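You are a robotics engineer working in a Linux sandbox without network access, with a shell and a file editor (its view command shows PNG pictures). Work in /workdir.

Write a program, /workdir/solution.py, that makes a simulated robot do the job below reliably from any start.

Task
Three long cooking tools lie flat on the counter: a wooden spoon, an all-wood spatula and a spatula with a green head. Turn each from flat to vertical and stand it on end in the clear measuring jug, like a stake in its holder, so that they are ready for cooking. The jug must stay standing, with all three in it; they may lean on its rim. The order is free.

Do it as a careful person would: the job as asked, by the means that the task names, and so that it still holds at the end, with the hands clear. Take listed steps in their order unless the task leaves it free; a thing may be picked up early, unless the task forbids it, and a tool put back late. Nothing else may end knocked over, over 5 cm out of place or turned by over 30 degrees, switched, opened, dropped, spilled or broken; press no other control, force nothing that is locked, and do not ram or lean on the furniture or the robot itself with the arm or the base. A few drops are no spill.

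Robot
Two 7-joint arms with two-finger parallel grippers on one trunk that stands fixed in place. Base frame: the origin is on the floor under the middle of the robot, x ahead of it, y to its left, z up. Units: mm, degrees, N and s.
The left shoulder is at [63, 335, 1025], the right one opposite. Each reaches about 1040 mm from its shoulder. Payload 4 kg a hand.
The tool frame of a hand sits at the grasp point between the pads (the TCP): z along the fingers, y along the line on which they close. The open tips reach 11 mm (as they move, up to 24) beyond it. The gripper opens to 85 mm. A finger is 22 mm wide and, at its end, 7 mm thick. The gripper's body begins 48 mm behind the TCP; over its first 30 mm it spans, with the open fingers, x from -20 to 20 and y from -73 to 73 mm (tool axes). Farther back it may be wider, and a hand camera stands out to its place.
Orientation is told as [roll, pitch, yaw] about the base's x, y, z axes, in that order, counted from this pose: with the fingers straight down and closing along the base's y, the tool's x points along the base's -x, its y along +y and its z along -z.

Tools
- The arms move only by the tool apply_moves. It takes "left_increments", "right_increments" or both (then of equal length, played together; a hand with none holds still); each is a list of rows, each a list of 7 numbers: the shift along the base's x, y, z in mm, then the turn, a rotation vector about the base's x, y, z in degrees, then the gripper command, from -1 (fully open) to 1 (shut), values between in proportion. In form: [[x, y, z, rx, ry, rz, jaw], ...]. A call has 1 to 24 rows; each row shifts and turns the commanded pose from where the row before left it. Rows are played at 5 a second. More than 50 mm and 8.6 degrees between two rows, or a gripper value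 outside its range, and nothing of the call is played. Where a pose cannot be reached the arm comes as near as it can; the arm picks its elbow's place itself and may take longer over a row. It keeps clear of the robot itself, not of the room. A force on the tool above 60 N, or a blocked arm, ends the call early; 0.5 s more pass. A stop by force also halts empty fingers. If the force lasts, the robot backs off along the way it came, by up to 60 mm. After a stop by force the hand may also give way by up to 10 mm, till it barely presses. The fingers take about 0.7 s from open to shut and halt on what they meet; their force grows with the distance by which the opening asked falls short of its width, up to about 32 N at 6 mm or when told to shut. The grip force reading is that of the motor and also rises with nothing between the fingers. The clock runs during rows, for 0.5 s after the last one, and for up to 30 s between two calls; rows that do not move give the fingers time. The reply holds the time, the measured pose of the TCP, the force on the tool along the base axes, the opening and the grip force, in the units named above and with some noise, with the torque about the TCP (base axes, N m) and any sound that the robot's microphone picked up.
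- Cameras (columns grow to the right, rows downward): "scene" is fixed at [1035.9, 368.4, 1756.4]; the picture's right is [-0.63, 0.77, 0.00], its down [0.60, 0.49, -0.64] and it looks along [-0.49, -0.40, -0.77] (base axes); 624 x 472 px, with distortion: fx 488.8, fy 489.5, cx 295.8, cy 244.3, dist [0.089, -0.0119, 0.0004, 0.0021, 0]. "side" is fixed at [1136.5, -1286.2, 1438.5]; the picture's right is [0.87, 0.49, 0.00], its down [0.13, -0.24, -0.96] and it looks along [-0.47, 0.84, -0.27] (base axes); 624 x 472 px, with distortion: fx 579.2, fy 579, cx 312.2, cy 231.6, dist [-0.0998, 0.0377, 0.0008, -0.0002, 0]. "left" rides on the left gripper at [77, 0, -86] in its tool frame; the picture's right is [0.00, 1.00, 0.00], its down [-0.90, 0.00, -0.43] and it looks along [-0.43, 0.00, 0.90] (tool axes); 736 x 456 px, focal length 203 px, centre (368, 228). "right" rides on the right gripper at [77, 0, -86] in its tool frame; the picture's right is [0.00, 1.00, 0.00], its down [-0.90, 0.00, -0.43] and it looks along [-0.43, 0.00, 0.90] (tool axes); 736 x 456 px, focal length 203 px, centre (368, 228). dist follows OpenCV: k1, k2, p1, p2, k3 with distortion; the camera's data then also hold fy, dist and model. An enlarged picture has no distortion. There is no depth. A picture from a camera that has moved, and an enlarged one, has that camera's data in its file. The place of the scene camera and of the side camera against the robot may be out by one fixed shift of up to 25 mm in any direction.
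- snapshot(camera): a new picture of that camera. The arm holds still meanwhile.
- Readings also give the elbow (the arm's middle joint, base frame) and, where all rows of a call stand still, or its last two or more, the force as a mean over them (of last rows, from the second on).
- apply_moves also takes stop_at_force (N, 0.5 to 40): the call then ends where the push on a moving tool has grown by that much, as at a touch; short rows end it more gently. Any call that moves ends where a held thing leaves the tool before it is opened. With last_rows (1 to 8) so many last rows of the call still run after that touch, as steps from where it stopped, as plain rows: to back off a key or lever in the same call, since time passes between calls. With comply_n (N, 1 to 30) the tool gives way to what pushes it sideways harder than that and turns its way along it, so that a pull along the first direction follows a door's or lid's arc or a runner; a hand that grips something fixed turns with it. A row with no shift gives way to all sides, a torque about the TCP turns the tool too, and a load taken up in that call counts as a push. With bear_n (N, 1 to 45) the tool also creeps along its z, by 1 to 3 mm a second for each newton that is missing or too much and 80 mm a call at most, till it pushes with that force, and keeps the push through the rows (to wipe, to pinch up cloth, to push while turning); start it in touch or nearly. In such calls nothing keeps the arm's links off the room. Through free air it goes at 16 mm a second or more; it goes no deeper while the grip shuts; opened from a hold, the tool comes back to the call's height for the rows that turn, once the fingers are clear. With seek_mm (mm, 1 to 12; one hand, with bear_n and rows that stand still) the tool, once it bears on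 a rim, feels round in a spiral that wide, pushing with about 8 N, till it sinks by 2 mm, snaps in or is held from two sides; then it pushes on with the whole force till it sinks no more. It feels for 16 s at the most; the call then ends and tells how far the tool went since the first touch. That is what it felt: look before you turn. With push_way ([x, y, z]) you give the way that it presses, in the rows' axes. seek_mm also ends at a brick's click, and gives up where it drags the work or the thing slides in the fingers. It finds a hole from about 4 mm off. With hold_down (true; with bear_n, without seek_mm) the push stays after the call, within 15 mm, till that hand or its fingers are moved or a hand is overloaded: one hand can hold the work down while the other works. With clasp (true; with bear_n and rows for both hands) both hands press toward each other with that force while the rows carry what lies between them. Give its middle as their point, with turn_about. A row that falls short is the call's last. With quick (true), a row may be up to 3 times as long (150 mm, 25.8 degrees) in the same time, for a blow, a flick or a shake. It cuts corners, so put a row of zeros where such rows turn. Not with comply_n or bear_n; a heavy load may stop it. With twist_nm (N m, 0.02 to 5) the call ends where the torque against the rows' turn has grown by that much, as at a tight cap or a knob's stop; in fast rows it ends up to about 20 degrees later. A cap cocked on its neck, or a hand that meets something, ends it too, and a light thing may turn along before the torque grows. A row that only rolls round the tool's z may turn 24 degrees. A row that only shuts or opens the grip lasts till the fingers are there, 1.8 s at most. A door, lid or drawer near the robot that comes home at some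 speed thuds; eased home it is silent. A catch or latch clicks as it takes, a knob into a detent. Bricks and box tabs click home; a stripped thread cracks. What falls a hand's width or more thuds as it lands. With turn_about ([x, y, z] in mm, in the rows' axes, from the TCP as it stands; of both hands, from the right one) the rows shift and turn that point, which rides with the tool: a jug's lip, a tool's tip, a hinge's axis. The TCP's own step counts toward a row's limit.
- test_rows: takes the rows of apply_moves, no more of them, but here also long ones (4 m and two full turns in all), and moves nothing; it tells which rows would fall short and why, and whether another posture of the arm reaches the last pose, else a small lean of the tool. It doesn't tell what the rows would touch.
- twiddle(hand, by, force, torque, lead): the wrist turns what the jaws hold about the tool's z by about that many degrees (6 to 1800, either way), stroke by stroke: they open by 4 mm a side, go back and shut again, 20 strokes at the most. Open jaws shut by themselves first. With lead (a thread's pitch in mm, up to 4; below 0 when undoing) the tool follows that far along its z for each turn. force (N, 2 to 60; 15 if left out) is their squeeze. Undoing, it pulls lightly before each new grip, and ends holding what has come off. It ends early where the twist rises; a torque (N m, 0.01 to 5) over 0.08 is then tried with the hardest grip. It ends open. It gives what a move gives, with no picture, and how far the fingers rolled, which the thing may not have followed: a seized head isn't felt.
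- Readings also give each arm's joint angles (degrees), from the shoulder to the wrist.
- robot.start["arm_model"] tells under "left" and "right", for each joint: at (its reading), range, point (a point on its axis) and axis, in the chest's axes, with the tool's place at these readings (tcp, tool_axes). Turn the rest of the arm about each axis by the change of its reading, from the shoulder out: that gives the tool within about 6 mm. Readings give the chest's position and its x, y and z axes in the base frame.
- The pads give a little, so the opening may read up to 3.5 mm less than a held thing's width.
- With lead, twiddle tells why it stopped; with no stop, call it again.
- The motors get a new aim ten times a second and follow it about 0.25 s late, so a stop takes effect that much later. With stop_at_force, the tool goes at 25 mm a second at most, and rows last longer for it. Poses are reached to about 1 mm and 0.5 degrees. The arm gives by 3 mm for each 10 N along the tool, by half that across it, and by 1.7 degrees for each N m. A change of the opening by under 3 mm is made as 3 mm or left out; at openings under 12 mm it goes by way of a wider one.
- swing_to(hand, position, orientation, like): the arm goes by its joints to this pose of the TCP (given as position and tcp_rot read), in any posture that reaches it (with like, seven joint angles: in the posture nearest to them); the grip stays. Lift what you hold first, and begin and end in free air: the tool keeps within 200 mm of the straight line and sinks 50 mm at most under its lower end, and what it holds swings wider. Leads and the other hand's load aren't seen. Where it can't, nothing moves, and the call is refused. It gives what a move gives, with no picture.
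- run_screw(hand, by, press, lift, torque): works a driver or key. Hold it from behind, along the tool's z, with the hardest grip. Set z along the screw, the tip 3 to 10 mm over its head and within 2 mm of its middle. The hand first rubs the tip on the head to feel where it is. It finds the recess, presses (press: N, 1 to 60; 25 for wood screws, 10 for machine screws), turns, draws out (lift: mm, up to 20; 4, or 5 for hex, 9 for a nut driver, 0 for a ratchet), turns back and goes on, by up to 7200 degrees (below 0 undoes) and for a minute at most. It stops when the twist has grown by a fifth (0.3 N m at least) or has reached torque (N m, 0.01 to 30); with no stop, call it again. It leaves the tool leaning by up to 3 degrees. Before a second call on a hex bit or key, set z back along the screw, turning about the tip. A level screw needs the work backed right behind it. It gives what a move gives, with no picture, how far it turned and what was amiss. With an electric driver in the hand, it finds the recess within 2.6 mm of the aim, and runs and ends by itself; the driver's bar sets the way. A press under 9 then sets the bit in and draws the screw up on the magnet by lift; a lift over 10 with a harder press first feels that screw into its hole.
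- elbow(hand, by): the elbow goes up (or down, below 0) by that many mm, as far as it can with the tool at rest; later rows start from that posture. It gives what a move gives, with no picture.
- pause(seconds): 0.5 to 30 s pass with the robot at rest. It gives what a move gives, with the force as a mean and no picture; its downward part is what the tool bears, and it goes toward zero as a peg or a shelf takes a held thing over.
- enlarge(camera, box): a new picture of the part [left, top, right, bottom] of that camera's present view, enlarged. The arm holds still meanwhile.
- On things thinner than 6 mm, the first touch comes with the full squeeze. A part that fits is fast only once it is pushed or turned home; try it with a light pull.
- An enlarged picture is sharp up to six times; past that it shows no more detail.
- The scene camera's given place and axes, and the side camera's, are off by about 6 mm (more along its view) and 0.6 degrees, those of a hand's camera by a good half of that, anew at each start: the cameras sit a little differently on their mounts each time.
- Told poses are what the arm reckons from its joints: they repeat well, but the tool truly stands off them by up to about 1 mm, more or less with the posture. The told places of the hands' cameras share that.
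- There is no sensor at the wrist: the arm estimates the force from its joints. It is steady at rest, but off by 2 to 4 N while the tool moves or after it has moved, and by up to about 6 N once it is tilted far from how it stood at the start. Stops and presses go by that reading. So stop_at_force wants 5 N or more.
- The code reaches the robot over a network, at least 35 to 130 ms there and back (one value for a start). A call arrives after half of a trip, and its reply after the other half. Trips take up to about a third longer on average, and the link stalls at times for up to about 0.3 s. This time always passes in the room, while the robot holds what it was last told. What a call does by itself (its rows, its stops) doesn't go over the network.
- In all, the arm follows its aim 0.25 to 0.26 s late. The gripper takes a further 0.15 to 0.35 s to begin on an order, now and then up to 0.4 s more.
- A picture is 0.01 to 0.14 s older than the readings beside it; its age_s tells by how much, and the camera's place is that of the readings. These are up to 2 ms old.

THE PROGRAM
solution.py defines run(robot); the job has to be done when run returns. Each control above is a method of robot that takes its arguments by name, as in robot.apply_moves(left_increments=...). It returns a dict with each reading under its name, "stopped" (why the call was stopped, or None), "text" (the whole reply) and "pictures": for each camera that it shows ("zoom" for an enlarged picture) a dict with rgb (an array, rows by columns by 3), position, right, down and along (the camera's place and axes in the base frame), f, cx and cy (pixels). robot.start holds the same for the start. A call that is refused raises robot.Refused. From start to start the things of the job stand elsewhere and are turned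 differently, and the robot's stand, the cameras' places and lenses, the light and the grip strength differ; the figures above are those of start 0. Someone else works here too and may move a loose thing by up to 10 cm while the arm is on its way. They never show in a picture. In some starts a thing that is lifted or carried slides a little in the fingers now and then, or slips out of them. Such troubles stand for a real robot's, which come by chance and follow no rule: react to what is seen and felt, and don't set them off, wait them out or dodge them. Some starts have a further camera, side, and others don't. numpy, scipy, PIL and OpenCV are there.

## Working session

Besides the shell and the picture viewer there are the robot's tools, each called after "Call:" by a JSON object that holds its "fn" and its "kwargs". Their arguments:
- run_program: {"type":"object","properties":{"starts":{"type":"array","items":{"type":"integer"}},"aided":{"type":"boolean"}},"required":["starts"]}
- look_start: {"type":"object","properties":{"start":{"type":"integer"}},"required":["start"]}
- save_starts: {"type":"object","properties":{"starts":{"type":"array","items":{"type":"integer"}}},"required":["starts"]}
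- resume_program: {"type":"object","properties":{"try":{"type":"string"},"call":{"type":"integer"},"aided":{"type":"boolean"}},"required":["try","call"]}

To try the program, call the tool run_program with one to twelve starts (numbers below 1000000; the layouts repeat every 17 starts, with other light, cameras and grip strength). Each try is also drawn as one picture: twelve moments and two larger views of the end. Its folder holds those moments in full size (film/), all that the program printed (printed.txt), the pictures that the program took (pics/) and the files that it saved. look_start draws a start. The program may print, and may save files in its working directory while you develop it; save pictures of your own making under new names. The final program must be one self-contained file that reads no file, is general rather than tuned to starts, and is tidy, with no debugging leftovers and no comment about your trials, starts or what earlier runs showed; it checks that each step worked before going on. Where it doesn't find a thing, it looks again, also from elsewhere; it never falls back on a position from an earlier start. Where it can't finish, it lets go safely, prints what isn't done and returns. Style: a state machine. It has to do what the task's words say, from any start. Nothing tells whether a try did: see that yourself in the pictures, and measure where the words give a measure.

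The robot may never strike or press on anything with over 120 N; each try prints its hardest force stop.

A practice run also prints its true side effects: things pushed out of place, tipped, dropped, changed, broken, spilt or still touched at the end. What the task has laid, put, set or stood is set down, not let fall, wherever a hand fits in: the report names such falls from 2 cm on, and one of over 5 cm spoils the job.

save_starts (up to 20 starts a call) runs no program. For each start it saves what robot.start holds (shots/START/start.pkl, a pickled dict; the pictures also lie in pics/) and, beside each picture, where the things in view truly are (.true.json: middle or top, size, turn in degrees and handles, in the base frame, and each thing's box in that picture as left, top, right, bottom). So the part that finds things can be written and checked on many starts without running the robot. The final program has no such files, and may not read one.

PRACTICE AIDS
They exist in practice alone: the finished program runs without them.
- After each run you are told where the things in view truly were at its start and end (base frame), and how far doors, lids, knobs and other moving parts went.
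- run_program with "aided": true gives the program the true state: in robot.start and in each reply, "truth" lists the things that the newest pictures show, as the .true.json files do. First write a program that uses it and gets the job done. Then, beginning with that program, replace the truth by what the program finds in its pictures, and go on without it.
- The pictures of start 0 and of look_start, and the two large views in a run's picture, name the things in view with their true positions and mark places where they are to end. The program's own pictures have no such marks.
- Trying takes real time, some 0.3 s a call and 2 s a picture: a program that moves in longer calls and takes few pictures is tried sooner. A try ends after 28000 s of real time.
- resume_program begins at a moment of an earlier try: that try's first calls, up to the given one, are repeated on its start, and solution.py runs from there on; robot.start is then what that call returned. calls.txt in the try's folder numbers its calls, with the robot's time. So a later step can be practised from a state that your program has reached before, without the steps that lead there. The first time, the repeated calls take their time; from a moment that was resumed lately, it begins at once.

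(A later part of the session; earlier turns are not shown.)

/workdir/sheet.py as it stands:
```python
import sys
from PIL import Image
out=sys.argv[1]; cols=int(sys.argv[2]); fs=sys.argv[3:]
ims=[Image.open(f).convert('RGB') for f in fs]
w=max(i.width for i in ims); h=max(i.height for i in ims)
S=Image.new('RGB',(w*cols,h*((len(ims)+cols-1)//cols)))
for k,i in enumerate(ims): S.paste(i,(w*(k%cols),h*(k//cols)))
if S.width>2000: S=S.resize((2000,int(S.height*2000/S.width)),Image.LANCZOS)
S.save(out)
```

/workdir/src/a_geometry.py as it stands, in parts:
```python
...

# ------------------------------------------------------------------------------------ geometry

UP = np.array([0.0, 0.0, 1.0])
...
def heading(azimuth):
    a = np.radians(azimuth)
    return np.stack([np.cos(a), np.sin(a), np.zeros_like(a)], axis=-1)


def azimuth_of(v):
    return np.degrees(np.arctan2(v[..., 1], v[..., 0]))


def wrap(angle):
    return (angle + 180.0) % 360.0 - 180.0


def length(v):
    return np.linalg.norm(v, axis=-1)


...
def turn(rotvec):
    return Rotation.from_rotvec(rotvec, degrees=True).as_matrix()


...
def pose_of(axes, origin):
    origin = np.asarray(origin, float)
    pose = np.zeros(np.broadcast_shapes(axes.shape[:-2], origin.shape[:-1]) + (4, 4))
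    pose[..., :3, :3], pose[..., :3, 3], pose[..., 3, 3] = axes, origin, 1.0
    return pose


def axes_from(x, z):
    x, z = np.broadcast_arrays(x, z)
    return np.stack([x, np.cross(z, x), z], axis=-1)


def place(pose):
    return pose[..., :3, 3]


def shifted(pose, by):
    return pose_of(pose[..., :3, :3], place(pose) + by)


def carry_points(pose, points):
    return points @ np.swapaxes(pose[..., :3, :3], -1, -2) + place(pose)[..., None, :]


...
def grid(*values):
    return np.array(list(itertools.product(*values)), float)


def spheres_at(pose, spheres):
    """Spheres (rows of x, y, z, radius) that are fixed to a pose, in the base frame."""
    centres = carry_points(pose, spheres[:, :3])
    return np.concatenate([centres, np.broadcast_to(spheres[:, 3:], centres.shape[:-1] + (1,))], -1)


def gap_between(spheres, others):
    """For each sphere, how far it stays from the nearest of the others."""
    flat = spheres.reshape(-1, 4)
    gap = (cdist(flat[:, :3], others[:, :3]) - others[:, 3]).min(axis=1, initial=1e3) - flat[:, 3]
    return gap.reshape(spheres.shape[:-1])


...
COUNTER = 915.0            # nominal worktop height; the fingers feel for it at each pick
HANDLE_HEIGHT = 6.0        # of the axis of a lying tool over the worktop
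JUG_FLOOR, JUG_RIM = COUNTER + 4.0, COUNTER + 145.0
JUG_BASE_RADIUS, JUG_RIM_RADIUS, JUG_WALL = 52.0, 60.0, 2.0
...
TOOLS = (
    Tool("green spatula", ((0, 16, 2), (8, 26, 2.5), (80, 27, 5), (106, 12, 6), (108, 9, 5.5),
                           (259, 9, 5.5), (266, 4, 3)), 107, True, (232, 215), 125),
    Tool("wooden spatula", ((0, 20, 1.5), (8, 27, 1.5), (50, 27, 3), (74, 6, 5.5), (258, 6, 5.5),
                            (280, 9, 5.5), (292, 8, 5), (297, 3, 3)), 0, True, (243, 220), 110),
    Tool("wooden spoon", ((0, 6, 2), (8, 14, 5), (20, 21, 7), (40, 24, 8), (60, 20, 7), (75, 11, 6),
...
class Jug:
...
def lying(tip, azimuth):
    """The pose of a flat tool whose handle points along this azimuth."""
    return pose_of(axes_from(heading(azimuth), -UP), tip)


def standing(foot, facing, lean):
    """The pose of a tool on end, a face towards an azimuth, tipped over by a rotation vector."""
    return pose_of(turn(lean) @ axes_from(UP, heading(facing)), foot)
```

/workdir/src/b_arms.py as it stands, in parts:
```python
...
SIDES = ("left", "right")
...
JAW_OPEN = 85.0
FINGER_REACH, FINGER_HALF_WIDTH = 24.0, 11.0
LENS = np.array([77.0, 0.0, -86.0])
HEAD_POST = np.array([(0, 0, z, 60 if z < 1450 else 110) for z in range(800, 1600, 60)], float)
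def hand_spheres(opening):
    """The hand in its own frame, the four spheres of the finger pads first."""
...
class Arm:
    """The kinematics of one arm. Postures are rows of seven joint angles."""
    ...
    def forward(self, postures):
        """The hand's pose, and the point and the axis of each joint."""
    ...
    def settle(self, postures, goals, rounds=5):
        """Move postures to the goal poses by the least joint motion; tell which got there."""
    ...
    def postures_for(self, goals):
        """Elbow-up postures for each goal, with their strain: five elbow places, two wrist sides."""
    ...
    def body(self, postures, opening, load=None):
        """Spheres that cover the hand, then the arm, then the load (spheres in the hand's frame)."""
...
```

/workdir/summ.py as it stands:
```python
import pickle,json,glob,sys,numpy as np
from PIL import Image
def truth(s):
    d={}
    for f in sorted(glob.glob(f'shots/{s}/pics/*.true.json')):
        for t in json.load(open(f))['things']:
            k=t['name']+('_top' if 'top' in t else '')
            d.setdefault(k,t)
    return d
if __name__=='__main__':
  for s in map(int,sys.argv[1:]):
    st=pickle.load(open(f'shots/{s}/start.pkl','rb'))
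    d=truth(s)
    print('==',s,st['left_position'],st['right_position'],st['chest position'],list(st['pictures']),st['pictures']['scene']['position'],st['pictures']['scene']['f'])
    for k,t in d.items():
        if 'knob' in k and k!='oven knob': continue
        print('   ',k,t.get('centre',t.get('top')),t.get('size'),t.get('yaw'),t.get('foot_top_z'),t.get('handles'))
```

```bash
cd /workdir; cat explib.py; cat exp3.py; cat exp2.py
```

```text
import pickle
np.set_printoptions(precision=1,suppress=True,linewidth=150)
TOP=915.
LEN={'wooden spoon':299,'wooden spatula':297,'silicone spatula':266}
class Rob:
    verbose=False
    def __init__(s,robot):
        s.robot=robot; s.r=robot.start; s.arm={k:Arm(robot.start,k) for k in('left','right')}
        s.jaw={'left':-1,'right':-1}; s.truth={}; s.upd(robot.start); s.log=[]
        s.cmd={k:s.pose(k) for k in s.arm}
    def upd(s,r):
        for t in r.get('truth',[]): s.truth[t['name']+('_top' if 'top' in t else '')]=t
        if 'left_position' in r: s.r=r
        if r.get('stopped'): print('STOPPED',r['stopped'])
        return r
    def pose(s,k): return from_rpy(s.r[k+'_tcp_rot']),np.array(s.r[k+'_position'])
    def q(s,k): return np.array(s.r[k+'_joint angles'])
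    def snap(s,c,tag=''):
        r=s.upd(s.robot.snapshot(camera=c)); s.log.append((tag,c,r['pictures'][c],r.get('truth'),{k:s.r[k] for k in s.r if k not in('pictures','truth','text')})); return r
    def follow(s,k,poses,step=40,turn=8,chunk=24,**kw):
        R,p=s.pose(k); rows=[]
        for R1,p1 in poses:
            v=rotvec(R1@R.T); n=int(max(1,np.ceil(max(np.linalg.norm(p1-p)/step,np.linalg.norm(v)/turn))))
            rows+=[[*((p1-p)/n),*(v/n),s.jaw[k]]]*n; R,p=R1,p1
        for i in range(0,len(rows),chunk):
            r=s.upd(s.robot.apply_moves(**{k+'_increments':[list(map(float,x)) for x in rows[i:i+chunk]]},**kw))
            s.verbose and print('   t',r['time_s'],k,s.pose(k)[1],s.q(k),'F',r[k+'_force'],'w',r[k+'_gripper_width'],r[k+'_finger_force'],[ (a,b) for a,b in r.items() if 'sound' in a or 'short' in a or 'hear' in a])
            if r['stopped']: break
        Rn,pn=s.pose(k); s.verbose and print('   err',pn-p,rotvec(Rn@R.T))
        return r
    def grip(s,k,w):
        s.jaw[k]=1-2*w/85
        r=s.upd(s.robot.apply_moves(**{k+'_increments':[[0,0,0,0,0,0,s.jaw[k]]]})); print('grip',r[k+'_gripper_width'],r[k+'_finger_force'],r[k+'_force'],r[k+'_position'],r['time_s'])
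    def solve(s,k,R,p,q7s=(0,150,-150)):
        a=s.arm[k]; w=p-310*R[:,2]-a.pt[1]; az=np.degrees(np.arctan2(w[1],w[0]))*(1 if k=='right' else -1)
        seeds=np.array([[az,25,0,60,0,q6,q7] for q7 in q7s for q6 in (70,20,-20)])
        q,e=a.ik(R,p,seeds,it=60,margin=6)
        c=e*100+((q-[az,25,0,60,0,40,0])**2@[1,1,1,0,.5,.1,.1])**.5
        i=np.argmin(c); print('  ik',k,q[i],e[i]); return q[i]
    def joint_path(s,k,q1,n=12):
        q0=s.q(k); R,p,_,_=s.arm[k].fk(np.linspace(q0,q1,n+1)[1:]); return list(zip(R,p))
    def swing(s,k,R,p,q):
        r=s.upd(s.robot.swing_to(hand=k,position=list(map(float,p)),orientation=list(map(float,to_rpy(R))),like=list(map(float,q)))); print('swing',r['time_s'],s.q(k),q)
def frame(z,x): return np.stack([x,np.cross(z,x),z],1)
def facing(az,pitch):
    d=heading(az); f=np.radians(pitch); return frame(np.cos(f)*d-np.sin(f)*UP,np.sin(f)*d+np.cos(f)*UP)
def run(robot):
    B=Rob(robot)
    def go(k,R,p,q7=(0,)):
        p=np.array(p,float); B.swing(k,R,p,B.solve(k,R,p,q7))
    def zoom(c,box,tag):
        r=robot.enlarge(camera=c,box=box); B.log.append((tag,'zoom',r['pictures']['zoom'],r.get('truth'),{k:B.r[k] for k in B.r if k not in('pictures','truth','text')}))
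    go('left',facing(-10,0),[600,330,1330]); B.snap('left','room')
    go('right',facing(0,0),[650,-250,1300]); B.snap('right','room')
    B.grip('right',12)
    go('left',facing(-70,0),[600,120,1330]); B.snap('left','side')
    zoom('left',[250,30,620,300],'side')
    Rr=facing(0,0)@rot([0,0,90]); B.follow('right',[(Rr,np.array([650,-250,1300.]))]); zoom('left',[250,30,620,300],'top12')
    B.grip('right',40); zoom('left',[250,30,620,300],'top40')
    B.grip('right',85); zoom('left',[250,30,620,300],'top85')
    go('left',facing(-20,0),[560,400,1250])
    go('left',facing(-65,10),[640,400,1060]); B.snap('left','jug'); zoom('left',[230,100,500,330],'jug')
    pickle.dump(B.log,open('log.pkl','wb'))
def inhand(B,k,name):
    t=B.truth[name]; R,p=B.pose(k); c=np.array(t['centre']); h=np.array(t['handles'][0]); u=(c-h)/np.linalg.norm(c-h)
    print('    t',B.r['time_s'],'tcp z',p[2],'centre in hand',R.T@(c-p),'tilt',t['tilt'],'z',t['foot_top_z'],'w',B.r[k+'_gripper_width'],B.r[k+'_finger_force'])
def run(robot):
    B=Rob(robot); name='silicone spatula'; k='left'
    R=facing(0,60); p=np.array([430,-420,1200.]); q=B.solve('right',R,p,(0,)); B.swing('right',R,p,q)
    for g,a in [(235,20),(235,20),(200,20),(235,30),(140,10),(235,5)]:
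        B.snap('left')
        t=B.truth[name]; u=heading(t['yaw']); L=LEN[name]; c=np.array(t['centre']); c[2]=TOP+6
        ar=np.radians(a); R=frame(np.sin(ar)*u-np.cos(ar)*UP,-np.cos(ar)*u-np.sin(ar)*UP)
        kk=(24*np.cos(ar)+11*abs(np.sin(ar))+.7-6)/np.cos(ar)
        tip=c+u*L/2; p=tip-g*u-kk*R[:,2]
        print('=====',g,a,t['centre'],t['yaw'])
        B.jaw[k]=1-2*40/85
        if B.pose(k)[1][2]>1090:
            q=B.solve(k,R,p+UP*130); B.swing(k,R,p+UP*130,q)
        for h in (130,100,70,40,10):
            B.follow(k,[(R,p+UP*h)]); print('  h',h,B.truth[name]['centre'])
        B.follow(k,[(R,p-UP*7)],step=2,stop_at_force=6)
        z=B.pose(k)[1][2]; print('touch z',z,'planned',p[2],B.truth[name]['centre'])
        p[2]=z+2
        B.follow(k,[(R,p)]); B.grip(k,0); inhand(B,k,name)
        ok=B.r[k+'_gripper_width']>5
        for h in (15,30,60,100,130):
            if not ok: break
            r=B.follow(k,[(R,p+UP*h)],step=15); inhand(B,k,name)
            if r['stopped']: ok=False
        if ok:
            B.upd(robot.pause(seconds=3)); inhand(B,k,name)
            B.follow(k,[(R,p+UP*2)],step=20); inhand(B,k,name)
        B.grip(k,40); B.follow(k,[(R,p+UP*130)])
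```

View /workdir/start0/pics/000_scene.png

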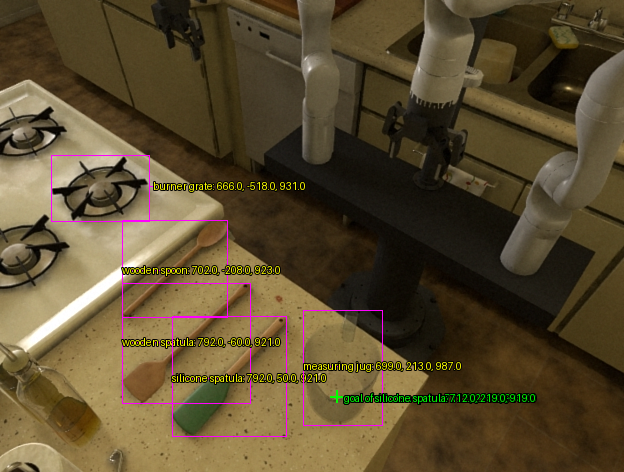

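```bash
cd /workdir; python - <<'E'
from summ import *
import pickle
for s in range(17):
    d=truth(s); st=pickle.load(open(f'shots/{s}/start.pkl','rb'))
    print(s,'jug',np.round(d['measuring jug']['centre'][:2]),d['measuring jug']['yaw'],'|',*[ (np.round(d[n]['centre'][:2]).tolist(),d[n]['yaw']) for n in ('silicone spatula','wooden spatula','wooden spoon')], list(st['pictures']))
E
ls runs/*/ | head -60; python summ.py 0
```

```text
0 jug [699. 213.] -155.0 | ([792.0, 50.0], 0.0) ([792.0, -60.0], 0.0) ([702.0, -208.0], -176.0) ['scene', 'right', 'left', 'side']
1 jug [629. 148.] 21.0 | ([587.0, 0.0], 0.0) ([612.0, -111.0], 170.0) ([628.0, -252.0], 10.0) ['scene', 'right', 'left', 'side']
2 jug [835. 160.] 0.0 | ([663.0, 127.0], 76.0) ([690.0, -116.0], 176.0) ([710.0, -200.0], 0.0) ['scene', 'right', 'left', 'side']
3 jug [638. 295.] 99.0 | ([604.0, 74.0], 8.0) ([580.0, -44.0], 167.0) ([660.0, -161.0], 0.0) ['scene', 'right', 'left', 'side']
runs/002_start0/:
calls.txt
film
film.png
log.pkl
pics
printed.txt
solution.py

runs/003_start10/:
calls.txt
film
film.png
log.pkl
pics
printed.txt
solution.py

runs/004_start15/:
calls.txt
film
film.png
log.pkl
pics
printed.txt
solution.py

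runs/004_start6/:
calls.txt
film
film.png
log.pkl
pics
printed.txt
solution.py

runs/004_start7/:
calls.txt
film
film.png
log.pkl
pics
printed.txt
solution.py

runs/004_start9/:
calls.txt
film
film.png
log.pkl
pics
printed.txt
solution.py

runs/005_start10/:
calls.txt
film
film.png
pics
printed.txt
== 0 [357.3, 118.1, 1160.3] [312.3, -570.3, 1110.1] [0.0, 0.1, 1024.8] ['scene', 'right', 'left', 'side'] [1035.9  368.4 1756.4] 488.8
    wooden spoon [702.0, -208.0, 923.0] [299.0, 48.0, 16.0] -176.0 [915.0, 931.0] [[761.0, -204.0, 921.0]]
    measuring jug_top [712.0, 219.0, 919.0] [72.0, 72.0] -155.0 None None
    wooden spatula [792.0, -60.0, 921.0] [297.0, 57.0, 11.0] 0.0 [915.0, 926.0] [[731.0, -60.0, 921.0]]
    silicone spatula [792.0, 50.0, 921.0] [266.0, 54.0, 13.0] 0.0 [915.0, 928.0] [[743.0, 50.0, 922.0]]
    oven knob [505.0, -615.0, 837.0] None None None [[496.0, -615.0, 840.0]]
    burner grate [666.0, -518.0, 931.0] [194.0, 218.0, 27.0] -9.0 [918.0, 945.0] None
    measuring jug [699.0, 213.0, 987.0] [173.0, 120.0, 145.0] -155.0 [915.0, 1060.0] [[626.0, 179.0, 995.0]]Traceback (most recent call last):
  File "<stdin>", line 5, in <module>
KeyError: 'measuring jug'
```

```bash
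cd /workdir; python - <<'E'
from summ import *
import pickle
for s in range(17):
    d=truth(s); st=pickle.load(open(f'shots/{s}/start.pkl','rb'))
    j=d.get('measuring jug_top')
    print(s,'jug',j and (j['top'][:2],j['yaw']),'|',*[ (np.round(d[n]['centre'][:2]).tolist(),d[n]['yaw']) for n in ('silicone spatula','wooden spatula','wooden spoon')], len(st['pictures']), np.round(st['left_position']),np.round(st['right_position']))
    print('      ',[(k,np.round(t.get('centre',t.get('top'))).tolist(),t.get('size')) for k,t in d.items() if k not in ('silicone spatula','wooden spatula','wooden spoon','measuring jug','measuring jug_top') and 'knob' not in k and 'grate' not in k])
E
python sheet.py /tmp/s.png 4 shots/{1,2,3,4,5,6,7,8,9,10,11,12,13,14,15,16}/pics/000_scene.png
```

```text
0 jug ([712.0, 219.0], -155.0) | ([792.0, 50.0], 0.0) ([792.0, -60.0], 0.0) ([702.0, -208.0], -176.0) 4 [ 357.  118. 1160.] [ 312. -570. 1110.]
       []
1 jug ([615.0, 143.0], 21.0) | ([587.0, 0.0], 0.0) ([612.0, -111.0], 170.0) ([628.0, -252.0], 10.0) 4 [ 428.  168. 1111.] [ 324. -190. 1220.]
       []
2 jug ([820.0, 160.0], 0.0) | ([663.0, 127.0], 76.0) ([690.0, -116.0], 176.0) ([710.0, -200.0], 0.0) 4 [ 426.  174. 1110.] [ 316. -569. 1202.]
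       []
3 jug ([640.0, 281.0], 99.0) | ([604.0, 74.0], 8.0) ([580.0, -44.0], 167.0) ([660.0, -161.0], 0.0) 4 [ 323.  194. 1192.] [ 329. -553. 1147.]
       []
4 jug ([786.0, 214.0], -4.0) | ([725.0, 88.0], 2.0) ([804.0, -60.0], 0.0) ([825.0, -139.0], -3.0) 4 [ 341.  160. 1194.] [ 336. -168. 1205.]
       []
5 jug ([640.0, 233.0], 30.0) | ([709.0, 27.0], 4.0) ([692.0, -60.0], 0.0) ([692.0, -170.0], 0.0) 4 [ 403.  222. 1139.] [ 436. -146. 1110.]
       []
6 jug ([665.0, 189.0], 32.0) | ([735.0, 41.0], -4.0) ([716.0, -60.0], 0.0) ([761.0, -197.0], 168.0) 4 [ 331.  177. 1180.] [ 348. -144. 1172.]
       []
7 jug ([617.0, 126.0], 76.0) | ([636.0, 0.0], 0.0) ([636.0, -110.0], 0.0) ([636.0, -220.0], 0.0) 4 [ 351.  135. 1206.] [ 394. -237. 1174.]
       []
8 jug ([795.0, 190.0], 0.0) | ([658.0, 190.0], -98.0) ([685.0, -60.0], 0.0) ([685.0, -170.0], 0.0) 4 [ 424.  177. 1110.] [ 322. -560. 1110.]
       []
9 jug ([741.0, 289.0], 51.0) | ([753.0, 100.0], 0.0) ([714.0, -27.0], 175.0) ([753.0, -120.0], 0.0) 4 [ 414.  200. 1132.] [ 348. -142. 1184.]
       []
10 jug ([744.0, 156.0], -179.0) | ([717.0, 50.0], 0.0) ([717.0, -60.0], 0.0) ([701.0, -174.0], -12.0) 4 [ 357.  120. 1199.] [ 337. -166. 1192.]
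       []
11 jug ([870.0, 155.0], 0.0) | ([690.0, 120.0], -83.0) ([760.0, -95.0], 0.0) ([760.0, -205.0], 0.0) 4 [ 343.  156. 1191.] [ 330. -182. 1202.]
       []
12 jug ([607.0, 198.0], 113.0) | ([633.0, 50.0], 0.0) ([633.0, -60.0], 0.0) ([672.0, -149.0], -176.0) 4 [ 330.  181. 1192.] [ 316. -567. 1110.]
       []
13 jug ([795.0, 196.0], 177.0) | ([738.0, 34.0], 176.0) ([760.0, -91.0], 0.0) ([789.0, -208.0], -3.0) 4 [ 343.  154. 1214.] [ 310. -576. 1202.]
       []
14 jug ([817.0, 44.0], 96.0) | ([616.0, 80.0], 42.0) ([710.0, -156.0], 0.0) ([746.0, -252.0], -2.0) 4 [ 426.  174. 1110.] [ 314. -208. 1224.]
       []
15 jug ([721.0, 149.0], -4.0) | ([642.0, 1.0], -161.0) ([673.0, -136.0], -179.0) ([644.0, -260.0], -173.0) 4 [ 346.  146. 1159.] [ 323. -192. 1226.]
       []
16 jug ([769.0, 98.0], 107.0) | ([576.0, 114.0], -69.0) ([652.0, -106.0], -176.0) ([703.0, -228.0], 9.0) 4 [ 363.   97. 1192.] [ 299. -584. 1139.]
       []
```

View /tmp/s.png

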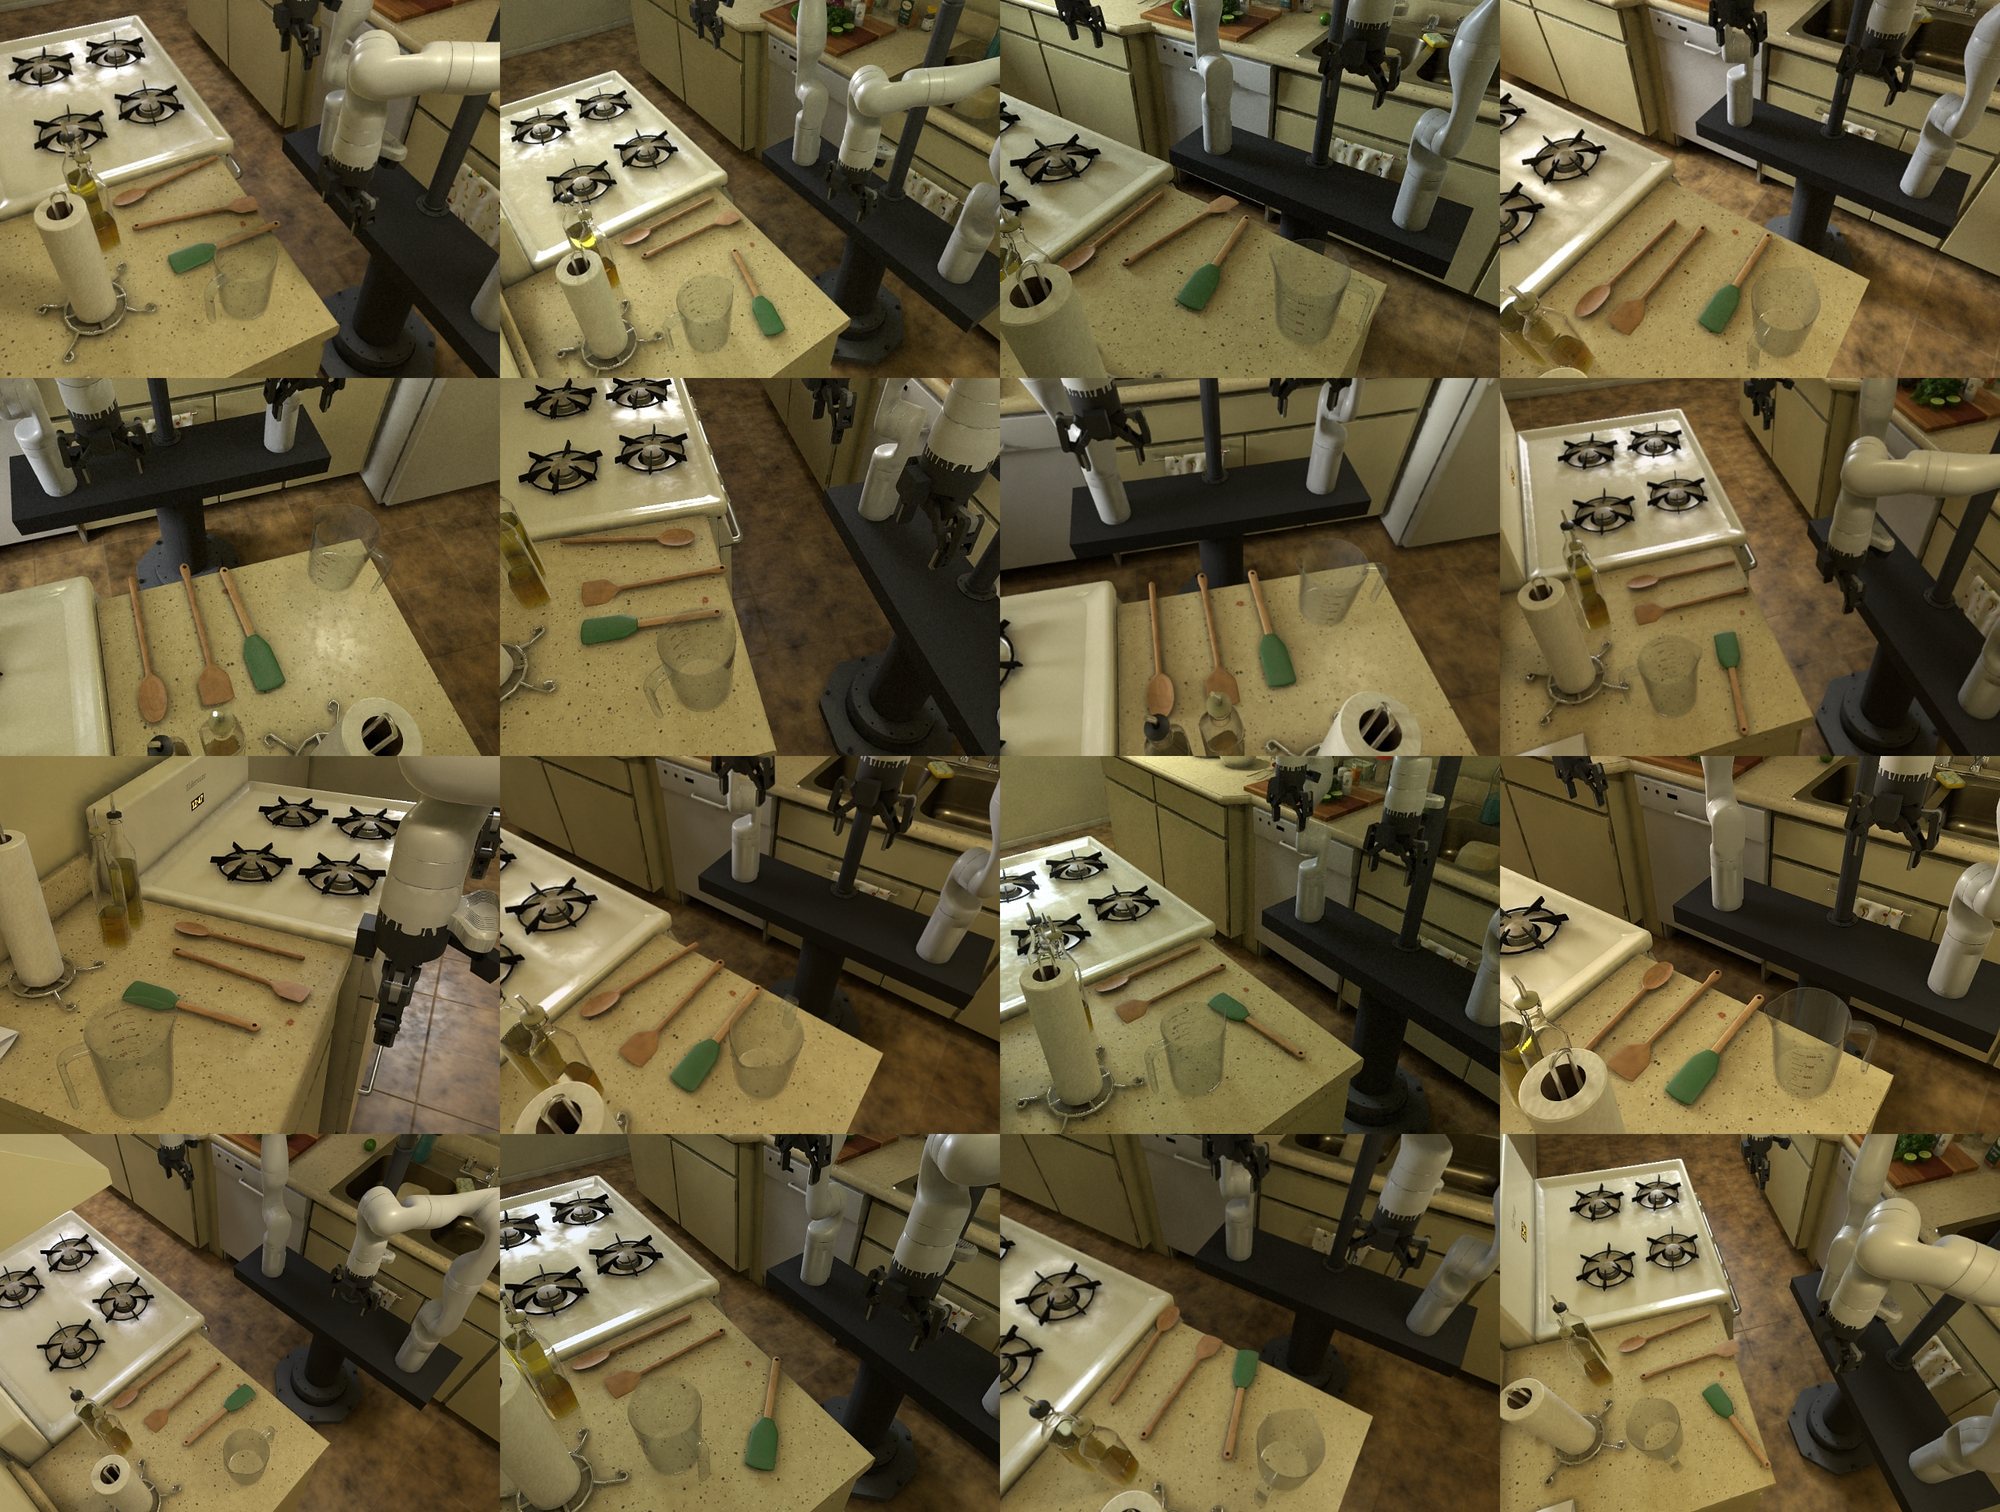

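```bash
cd /workdir; cat > src/d_planning.py <<'E'


# ------------------------------------------------------------------------------------ planning

TILTS = np.array([30, 20, 10, 0, -10, -20, -28], float)
PICK_OPENING = 40.0
HOVER = 90.0               # of the hand over its hold, before and after a pick
RISE = JUG_RIM - JUG_FLOOR + 30.0


class Room:
    """Where the things are, as last seen. The worktop is trusted only as far as they first lay."""

    def __init__(self, jug, poses):
        self.jug, self.poses, self.stood = jug, poses, []
        ends = np.vstack([carry_points(pose, np.outer((0, tool.size), (1, 0, 0))) for tool, pose in poses.items()])
        self.front, self.stove = ends[:, 0].min(), ends[:, 1].min() - 40
        self.back = max(ends[:, 0].max(), jug.centre[0] + JUG_RIM_RADIUS) + 25

    def tool_spheres(self, tools):
        return np.vstack([np.empty((0, 4))] + [spheres_at(self.poses[tool], tool.spheres) for tool in tools])

    def gaps(self, spheres, others):
        """How far spheres stay from the jug, the stores behind the tools, the hood and others."""
        x, y, z, radius = np.moveaxis(spheres, -1, 0)
        beside = np.hypot(x - self.jug.centre[0], y - self.jug.centre[1]) - JUG_RIM_RADIUS
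        solid = np.minimum.reduce([outside(beside, z - JUG_RIM), outside(self.back - x, z - COUNTER - 345),
                                   outside(620 - x, COUNTER + 640 - z)])
        return np.minimum(solid - radius, gap_between(spheres, np.vstack([HEAD_POST, self.jug.spheres, others])))

    def height(self, spheres):
        """How far spheres stay over the tools that lie on the worktop and over the stove."""
        _, y, z, radius = np.moveaxis(spheres, -1, 0)
        return z - radius - COUNTER - np.where(y - radius < self.stove, 32, 16)

    def off_worktop(self, points):
        """How far points lie from the open middle of the worktop."""
        low = np.array([self.front + 130, self.stove + 110])
        high = np.maximum(low, (self.back - 120, self.jug.centre[1] - 140))
        return length(points[..., :2] - np.clip(points[..., :2], low, high))


@dataclass
class Job:
    """One pick and its goal: a place in the jug (from the middle of its floor) or on the worktop."""
    tool: Tool
    side: str
    grip: np.ndarray       # the tool's pose in the hand
    goal: np.ndarray
    cost: float
    into_jug: bool = True


def outside(a, b):
    """The distance from a corner of a solid, given those from its two faces; negative within."""
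    return np.hypot(np.maximum(a, 0), np.maximum(b, 0)) + np.minimum(np.maximum(a, b), 0)


def tightness(gap, wanted):
    return np.maximum(0, 1 - gap / wanted) ** 2


def grips_for(holds):
    """Poses of a flat tool in fingers that reach down to the worktop, and their tilt to its head."""
    tilt, hold = grid(TILTS, holds).T
    axes, angle = turn(np.outer(tilt, (0, 1, 0))), np.radians(tilt)
    depth = FINGER_REACH + (FINGER_HALF_WIDTH * np.abs(np.sin(angle)) + 0.5 - HANDLE_HEIGHT) / np.cos(angle)
    return pose_of(axes, np.outer(depth, UP) - hold[:, None] * axes[:, :, 0]), tilt, hold


def slots_for(tool):
    """Poses, from the middle of the jug's floor, in which a tool stands near the wall and leans on the rim."""
    facing, way = grid(range(-90, 121, 15), (0, 180) if tool.flat_end else range(0, 360, 45)).T
    out, outward = 24.0 if tool.flat_end else 15.0, heading(facing + way)
    lean = np.degrees(np.arctan2(JUG_RIM_RADIUS - JUG_WALL - 7 - out, JUG_RIM - JUG_FLOOR))
    return standing(out * outward, facing, lean * np.cross(UP, outward))


def reach(room, arm, hands, rise, others, near=None):
    """Postures from which the hand can sink by rise into these poses, and what each costs."""
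    postures, strain = arm.postures_for(hands)
    if near is not None:
        strain = strain + np.abs(postures - near).max(axis=-1) / 120
    best = np.arange(len(hands)), strain.argmin(axis=1)
    high, reached = arm.settle(postures[best], shifted(hands, UP * rise))
    gap = np.minimum(*(room.gaps(arm.body(p, PICK_OPENING), others).min(axis=1) for p in (postures[best], high)))
    cost = (strain[best] + arm.strain(high)) / 2 + 5 * tightness(gap, 30)
    return high, np.where(reached & (gap > 2), cost, np.inf)


def picks(room, arm, tool, poses):
    """The grips on the end of a handle, and what each costs for each of these lying poses."""
    grips, tilt, hold = grips_for(tool.holds)
    others = room.tool_spheres(set(room.poses) - {tool})
    _, cost = reach(room, arm, (poses[:, None] @ np.linalg.inv(grips)).reshape(-1, 4, 4), HOVER, others)
    return grips, cost.reshape(len(poses), -1) + ((tilt - 20) / 30) ** 2 + (tool.holds[0] - hold) / 30


def sinking(tool, grips, goals):
    """Spheres round a tool at these goals and, with room to spare, round the hand that holds it."""
    hand = hand_spheres(PICK_OPENING) + (0, 0, 0, 10)
    return np.concatenate([spheres_at(goals, tool.spheres), spheres_at(goals @ np.linalg.inv(grips), hand)], axis=1)


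def crowding(fixed, moving):
    """For each set of fixed spheres, how much it hinders each set that comes straight down."""
    a, b = fixed.reshape(-1, 4), moving.reshape(-1, 4)
    gap = np.hypot(cdist(a[:, :2], b[:, :2]), np.maximum(b[:, 2] - a[:, 2:3], 0)) - a[:, 3:] - b[:, 3]
    return 5 * tightness(gap.reshape(fixed.shape[:2] + moving.shape[:2]).min(axis=(1, 3), initial=1e3), 14)


def slot_costs(room, arm, tool, grip):
    goals, stood = shifted(slots_for(tool), room.jug.centre), room.tool_spheres(room.stood)
    _, cost = reach(room, arm, goals @ np.linalg.inv(grip), RISE, stood)
    return cost + crowding(stood[None], sinking(tool, grip, goals))[0]


def ways_in(room, arms, tool):
    """For each slot that this lying tool can be brought to, the cheapest job."""
    jobs = {}
    for side, arm in arms.items():
        grips, (costs,) = picks(room, arm, tool, room.poses[tool][None])
        for g in [g for g in costs.argsort()[:3] if np.isfinite(costs[g])]:
            for n, (slot, cost) in enumerate(zip(slots_for(tool), costs[g] + slot_costs(room, arm, tool, grips[g]))):
                if cost < (jobs[n].cost if n in jobs else np.inf):
                    jobs[n] = Job(tool, side, grips[g], slot, cost)
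    return list(jobs.values())


def first_of(room, options):
    """The job for the first tool that leaves the best room in the jug for those after it."""
    total, placed = np.zeros(()), []
    for jobs in options:
        tool, goals = jobs[0].tool, shifted(np.array([job.goal for job in jobs]), room.jug.centre)
        moving = sinking(tool, np.array([job.grip for job in jobs]), goals)
        total = total[..., None] + [job.cost for job in jobs]
        for axis, fixed in enumerate(placed):
            total += np.expand_dims(crowding(fixed, moving), [n for n in range(len(placed)) if n != axis])
        placed.append(spheres_at(goals, tool.spheres))
    return options[0][np.unravel_index(total.argmin(), total.shape)[0]]


def way_round(room, arms, tool):
    """A job that lays a tool, taken by its neck, where the end of its handle is easy to take; or None."""
    pose, others = room.poses[tool], room.tool_spheres(set(room.poses) - {tool})
    dx, dy, turned = grid((0, -50, -100), (-120, -60, 0, 60, 120), range(-135, 181, 45)).T
    azimuth = azimuth_of(pose[:3, 0]) + turned
    necks = place(pose) + tool.neck * pose[:3, 0] + np.column_stack([dx, dy, 0 * dx])
    goals = lying(necks - tool.neck * heading(azimuth), azimuth)
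    spheres = spheres_at(goals, tool.spheres)
    free = ((room.gaps(spheres, others).min(axis=1) > 20) & (spheres[..., 1].min(axis=1) > room.stove + 25)
            & (spheres[..., 0].min(axis=1) > room.front - 30) & (room.off_worktop(necks) < 70))
    if not free.any():
        return None
    goals = goals[free]
    then = np.min([picks(room, arm, tool, goals)[1].min(axis=1) for arm in arms.values()], axis=0)
    then += (np.hypot(dx, dy) / 200 + np.abs(turned) / 180)[free]
    jobs = []
    for side, arm in arms.items():
        grips = grips_for((tool.neck, tool.neck + 35))[0]
        grips = np.concatenate([grips, turn_of_hand(grips)])
        for grip, posture, cost in zip(grips, *reach(room, arm, pose @ np.linalg.inv(grips), HOVER, others)):
            if np.isfinite(cost):
                costs = cost + then + reach(room, arm, goals @ np.linalg.inv(grip), HOVER, others, posture)[1]
                jobs.append(Job(tool, side, grip, goals[costs.argmin()], costs.min(), into_jug=False))
    return min((job for job in jobs if np.isfinite(job.cost)), key=lambda job: job.cost, default=None)


def turn_of_hand(grips):
    """The same grips with the hand rolled half round, its camera on the side of the head."""
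    return np.diag([-1.0, -1.0, 1.0, 1.0]) @ grips


def stage_for(room, arm, job, near):
    """A posture that hangs the tool beside the jug, over open worktop, turned as it is to go in."""
    ring = np.vstack([radius * heading(np.arange(0, 360, 20)) for radius in (150, 200)])
    poses = shifted(job.goal, room.jug.centre + ring + UP * RISE)
    stood = room.tool_spheres(room.stood)
    postures, cost = reach(room, arm, poses @ np.linalg.inv(job.grip), 0, stood, near)
    gap = room.gaps(spheres_at(poses, job.tool.spheres), stood).min(axis=1)
    cost += 5 * tightness(gap, 70) + room.off_worktop(place(poses)) / 40 + length(ring) / 200
    if np.isinf(cost.min()):
        raise Setback("no room beside the jug")
    return postures[cost.argmin()]


def looking(lens, azimuth, pitch):
    """The pose of a hand, camera on top, with its lens at this place and its fingers pitched down."""
    ahead, angle = heading(azimuth), np.radians(pitch)[..., None]
    axes = axes_from(np.sin(angle) * ahead + np.cos(angle) * UP, np.cos(angle) * ahead - np.sin(angle) * UP)
    return pose_of(axes, lens - axes @ LENS)


def post_for(room, arm, posture, targets, facing, busy, screens):
    """A posture, clear of busy spheres, whose camera sees the targets past the screens and askew of facing."""
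    azimuth, away, height, pitch, yaw = grid(range(-100, 101, 15), (290, 350, 420), (1190, 1270, 1350),
                                             (15, 30, 45), (-25, 0, 25)).T
    lens = room.jug.centre * (1, 1, 0) - away[:, None] * heading(azimuth) + np.outer(height, UP)
    hands = looking(lens, azimuth + yaw, pitch)
    rays = targets - lens[:, None]
    x, y, z = np.moveaxis(rays @ hands[:, :3, :3], -1, 0)
    seen = ((x < 0.38 * z) & (x > -0.7 * z) & (np.abs(y) < 1.1 * z)).all(axis=1)
    hands, sight = hands[seen], lens[seen, None, None] + rays[seen, :, None] * np.linspace(0.1, 0.9, 9)[:, None]
    hidden = gap_between(np.concatenate([sight, np.zeros_like(sight[..., :1])], axis=-1), screens).min(axis=2) < 0
    postures, cost = reach(room, arm, hands, 0, room.tool_spheres(room.stood), posture)
    gap = gap_between(arm.body(postures, JAW_OPEN), busy).min(axis=1)
    askew = 90 - np.abs(90 - np.abs(wrap(azimuth - facing)))
    cost += (((askew - 62) / 18) ** 2 + away / 150 + (yaw / 50) ** 2)[seen] + 12 * hidden.mean(axis=1)
    cost += np.where(gap > 15, 8 * tightness(gap, 90), np.inf)
    if np.isinf(cost.min(initial=np.inf)):
        raise Setback("no place to watch from")
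    return postures[cost.argmin()]


def route(room, arm, start, goal, opening, others, load=None):
    """Postures from start to goal that keep clear of everything and keep a load low over the worktop."""
    blend = np.array([np.interp(np.linspace(0, 3, 37), range(4), knot) for knot in np.eye(4)]).T

    def judge(vias):
        knots = np.concatenate([np.tile(start, (len(vias), 1, 1)), vias, np.tile(goal, (len(vias), 1, 1))], axis=1)
        path = blend @ knots
        spheres = arm.body(path.reshape(-1, 7), opening, load).reshape(path.shape[:2] + (-1, 4))
        gap = np.minimum(room.gaps(spheres, others), room.height(spheres)).min(axis=2)
        stride = length(np.diff(path, axis=1) * (1.5, 1.5, 1, 1, 1, 1, 0.6)) / 100
        toll = 1 + 25 * tightness(gap, 50) + np.minimum(arm.strain(path), 8) / 4
        if load is not None:
            middle = spheres[:, :, -len(load):, :3].mean(axis=2)
            toll += (middle[..., 2] - COUNTER) / 150 + room.off_worktop(middle) / 25
        shortfall = np.minimum(gap[0, [0, -1]].min() - 2, 15) - gap.min(axis=1)
        return (stride * toll[:, 1:]).sum(axis=1) + np.maximum(shortfall, 0), shortfall <= 0, gap.min(axis=1)

    straight = np.linspace(start, goal, 4)[1:3]
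    if load is None and judge(straight[None])[2][0] > 45:
        return [goal]
    vias = np.array([arm.settle(straight, shifted(arm.forward(straight)[0], (back, 0, up)))[0]
                     for back, up in grid((0, -100), (0, 80, 160, 260))])
    chance = np.random.default_rng(0)
    for spread in np.geomspace(18, 2, 14):
        vias = np.clip(vias, arm.limits[:, 0] + 12, arm.limits[:, 1] - 12)
        cost, clear, _ = judge(vias)
        best = cost.argsort()[:6]
        found = [*vias[best[0]], goal] if clear[best[0]] else None
        parents = np.vstack([vias[best], vias[best].mean(axis=0)[None]])
        vias = np.vstack([parents, np.repeat(parents, 5, axis=0) + chance.normal(0, spread, (35, 2, 7))])
    if found is None:
        raise Setback("no free way for the arm")
    return found
E
python - <<'E'
import re
p='/workdir/src/a_geometry.py'
s=open(p).read()
s=s.replace('''# ------------------------------------------------------------------------------------ geometry
''','''
class Setback(Exception):
    """A step did not work out; the state machine recovers and looks afresh."""


# ------------------------------------------------------------------------------------ geometry
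''')
open(p,'w').write(s)
E
cat > t4.py <<'E'
import pickle,time,warnings,sys
exec(open('src/a_geometry.py').read()+open('src/b_arms.py').read()+open('src/d_planning.py').read())
warnings.simplefilter('ignore')
from summ import truth
np.set_printoptions(precision=0,suppress=True,linewidth=170)
NAMES={'green spatula':'silicone spatula','wooden spatula':'wooden spatula','wooden spoon':'wooden spoon'}
def room_of(s):
    d=truth(s); poses={}
    for tool in TOOLS:
        t=d[NAMES[tool.name]]; c=np.array(t['centre']); c[2]=921
        poses[tool]=lying(c+heading(t['yaw'])*tool.size/2,t['yaw']+180)
    j=d['measuring jug_top']
    return Room(Jug(np.array(j['top']),j['yaw']),poses)
def desc(job):
    g=job.grip; a=np.degrees(np.arctan2(-g[2,0],g[0,0])); hold=-(np.linalg.inv(g)[:3,3]*-1)[0]
    return f"{job.tool.name:15s}{job.side:6s} a={a:4.0f} g={np.linalg.inv(g)[0,3]:4.0f} facing={azimuth_of(job.goal[:3,2]):5.0f} lean={azimuth_of(job.goal[:3,0]):5.0f} cost={job.cost:5.1f}"
if __name__=='__main__':
  for s in map(int,sys.argv[1:]):
    st=pickle.load(open(f'shots/{s}/start.pkl','rb')); arms={k:Arm(st,k) for k in SIDES}
    room=room_of(s); print('==',s,room.front,room.back,room.stove)
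    for n in range(3):
        t0=time.time()
        opts=[ways_in(room,arms,t) for t in TOOLS[n:]]
        if not opts[0]: print('  none for',TOOLS[n].name); continue
        job=first_of(room,[o for o in opts if o]); t1=time.time()
        goal=shifted(job.goal,room.jug.centre)
        cr=crowding(room.tool_spheres(room.stood)[None],sinking(job.tool,job.grip,goal[None]))[0,0]
        print('  ',desc(job),[len(o) for o in opts],f'crowd {cr:.1f} t={t1-t0:.1f}')
        room.poses[job.tool]=goal; room.stood.append(job.tool)
E
python t4.py $(seq 0 16)
```

```text
== 0 552.8641744861563 965.5 -258.4285928247468
   green spatula  left   a=  20 g= 240 facing=   15 lean=   15 cost=  0.1 [20, 18, 55] crowd 0.0 t=0.4
   wooden spatula right  a=  20 g= 251 facing=   60 lean= -120 cost=  0.2 [15, 49] crowd 0.0 t=0.2
   wooden spoon   right  a= -20 g= 242 facing=   30 lean=  120 cost=  1.8 [28] crowd 0.0 t=0.1
== 1 454.0 800.2287590753251 -317.96040256120614
   green spatula  right  a=  20 g= 240 facing=   45 lean=   45 cost=  0.1 [27, 23, 67] crowd 0.0 t=0.4
   wooden spatula right  a= -10 g= 216 facing=   15 lean= -165 cost=  1.8 [19, 60] crowd 0.0 t=0.2
   wooden spoon   right  a=  20 g= 258 facing=   30 lean=  -60 cost=  1.1 [39] crowd 0.0 t=0.1
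== 2 541.8617385364162 905.0 -240.0
   green spatula  left   a=  -0 g= 232 facing=  -60 lean=  -60 cost=  1.7 [18, 11, 42] crowd 0.0 t=0.4
   wooden spatula right  a= -20 g= 235 facing=    0 lean=  180 cost=  2.0 [7, 41] crowd 0.1 t=0.3
   wooden spoon   left   a=  30 g= 262 facing=  -15 lean=   75 cost=  0.3 [29] crowd 0.0 t=0.2
== 3 435.3060453793926 834.5 -201.0
   green spatula  left   a=  20 g= 240 facing=   15 lean=   15 cost=  0.2 [22, 25, 88] crowd 0.0 t=0.6
   wooden spatula right  a= -10 g= 239 facing=   60 lean= -120 cost=  1.0 [17, 81] crowd 0.0 t=0.4
   wooden spoon   left   a=  20 g= 258 facing=   45 lean=  135 cost=  0.3 [62] crowd 0.0 t=0.3
== 4 592.0810200064602 999.2951154458087 -186.82422545832011
   green spatula  left   a=  20 g= 240 facing=    0 lean=    0 cost=  0.1 [16, 14, 44] crowd 0.0 t=0.3
   wooden spatula left   a=  30 g= 255 facing=  -60 lean=  120 cost=  0.4 [11, 44] crowd 0.1 t=0.3
   wooden spoon   right  a=  20 g= 258 facing=   60 lean= -120 cost=  0.4 [36] crowd 0.1 t=0.2
== 5 542.5 866.6760186845567 -210.0
   green spatula  left   a=  20 g= 240 facing=   15 lean=   15 cost=  0.1 [23, 23, 91] crowd 0.0 t=0.5
   wooden spatula right  a=  10 g= 247 facing=   45 lean= -135 cost=  0.1 [18, 83] crowd 0.0 t=0.4
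   wooden spoon   left   a=  30 g= 262 facing=   30 lean=  120 cost=  0.3 [62] crowd 0.0 t=0.3
== 6 567.5 932.2330663097039 -268.08279777725517
   green spatula  left   a=  30 g= 244 facing=   15 lean=   15 cost=  0.2 [21, 23, 51] crowd 0.0 t=0.3
   wooden spatula right  a=  20 g= 251 facing=   75 lean= -105 cost=  0.4 [19, 45] crowd 0.1 t=0.2
   wooden spoon   right  a= -28 g= 239 facing=  -14 lean=  120 cost=  2.8 [30] crowd 0.0 t=0.1
== 7 486.5 810.5 -260.0
   green spatula  right  a=  20 g= 240 facing=   30 lean=   30 cost=  0.1 [26, 25, 100] crowd 0.0 t=0.6
   wooden spatula right  a=  20 g= 251 facing=   60 lean= -120 cost=  0.2 [21, 90] crowd 0.0 t=0.4
   wooden spoon   left   a=  30 g= 262 facing=   45 lean=  135 cost=  0.3 [69] crowd 0.0 t=0.3
== 8 535.5 880.0 -210.0
   green spatula  left   a=  10 g= 236 facing=  -45 lean=  -45 cost=  1.5 [14, 16, 54] crowd 0.0 t=0.4
   wooden spatula left   a=  20 g= 251 facing=    0 lean=  180 cost=  0.2 [14, 52] crowd 0.0 t=0.4
   wooden spoon   left   a=  20 g= 258 facing=  -30 lean=   60 cost=  0.2 [34] crowd 0.0 t=0.3
== 9 566.0650873333758 927.5 -160.0
   green spatula  left   a=  20 g= 240 facing=   15 lean=   15 cost=  0.1 [18, 11, 63] crowd 0.0 t=0.4
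   wooden spatula right  a= -28 g= 232 facing=   45 lean= -135 cost=  2.8 [11, 59] crowd 0.0 t=0.3
   wooden spoon   left   a=  30 g= 262 facing=   30 lean=  120 cost=  0.2 [42] crowd 0.0 t=0.3
== 10 554.7669336902961 890.5 -245.08279777725502
   green spatula  left   a=  20 g= 240 facing=    0 lean=    0 cost=  0.1 [19, 18, 75] crowd 0.0 t=0.5
   wooden spatula right  a=  10 g= 247 facing=   45 lean= -135 cost=  0.2 [14, 69] crowd 0.0 t=0.4
   wooden spoon   left   a=  30 g= 262 facing=   15 lean=  105 cost=  0.2 [50] crowd 0.0 t=0.3
== 11 610.5 955.0 -245.0
   green spatula  left   a=  10 g= 236 facing=    0 lean=    0 cost=  2.1 [10, 9, 15] crowd 0.0 t=0.3
   wooden spatula left   a=  30 g= 255 facing=  -45 lean=  135 cost=  0.3 [9, 15] crowd 0.0 t=0.2
   wooden spoon   right  a=  30 g= 262 facing=   29 lean= -105 cost=  0.8 [15] crowd 0.2 t=0.1
== 12 484.5 846.1358255138438 -199.42859282474677
   green spatula  right  a=  20 g= 240 facing=   45 lean=   45 cost=  0.0 [26, 26, 73] crowd 0.0 t=0.4
   wooden spatula right  a=  20 g= 251 facing=   90 lean=  -90 cost=  0.3 [22, 67] crowd 0.0 t=0.3
   wooden spoon   right  a= -10 g= 218 facing=   60 lean=  150 cost=  2.7 [45] crowd 0.0 t=0.1
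== 13 605.3239813154433 963.2951154458087 -255.82422545832011
   green spatula  left   a= -28 g= 204 facing=  -45 lean=  135 cost=  3.8 [9, 13, 23] crowd 0.0 t=0.2
   wooden spatula left   a=  20 g= 251 facing=    0 lean=    0 cost=  1.6 [10, 23] crowd 0.6 t=0.2
   wooden spoon   right  a=  20 g= 258 facing=   29 lean= -105 cost=  0.7 [23] crowd 0.2 t=0.1
== 14 517.1617382115066 920.4089286393548 -297.2174747570239
   green spatula  left   a=  10 g= 236 facing=    0 lean=    0 cost=  0.4 [16, 9, 35] crowd 0.0 t=0.3
   wooden spatula right  a=  30 g= 255 facing=   60 lean= -120 cost=  0.4 [9, 35] crowd 0.1 t=0.2
   wooden spoon   right  a=  30 g= 262 facing=   45 lean=  135 cost=  0.3 [23] crowd 0.0 t=0.1
== 15 495.61435032962237 846.4773827307241 -318.2194668390696
   green spatula  left   a= -28 g= 204 facing=  -90 lean=   90 cost=  4.2 [13, 15, 60] crowd 0.0 t=0.3
   wooden spatula right  a= -20 g= 235 facing=   30 lean= -150 cost=  2.3 [10, 52] crowd 0.1 t=0.2
   wooden spoon   right  a= -10 g= 246 facing=   60 lean=  -30 cost=  1.6 [32] crowd 0.0 t=0.1
== 16 503.8617385364161 875.6594069189731 -291.3869525235145
   green spatula  left   a=  20 g= 240 facing=  -15 lean=  -15 cost=  0.0 [18, 19, 38] crowd 0.0 t=0.3
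   wooden spatula right  a= -20 g= 235 facing=   30 lean= -150 cost=  1.8 [15, 37] crowd 0.0 t=0.2
   wooden spoon   right  a=  20 g= 258 facing=   15 lean=  105 cost=  1.0 [23] crowd 0.0 t=0.1
```

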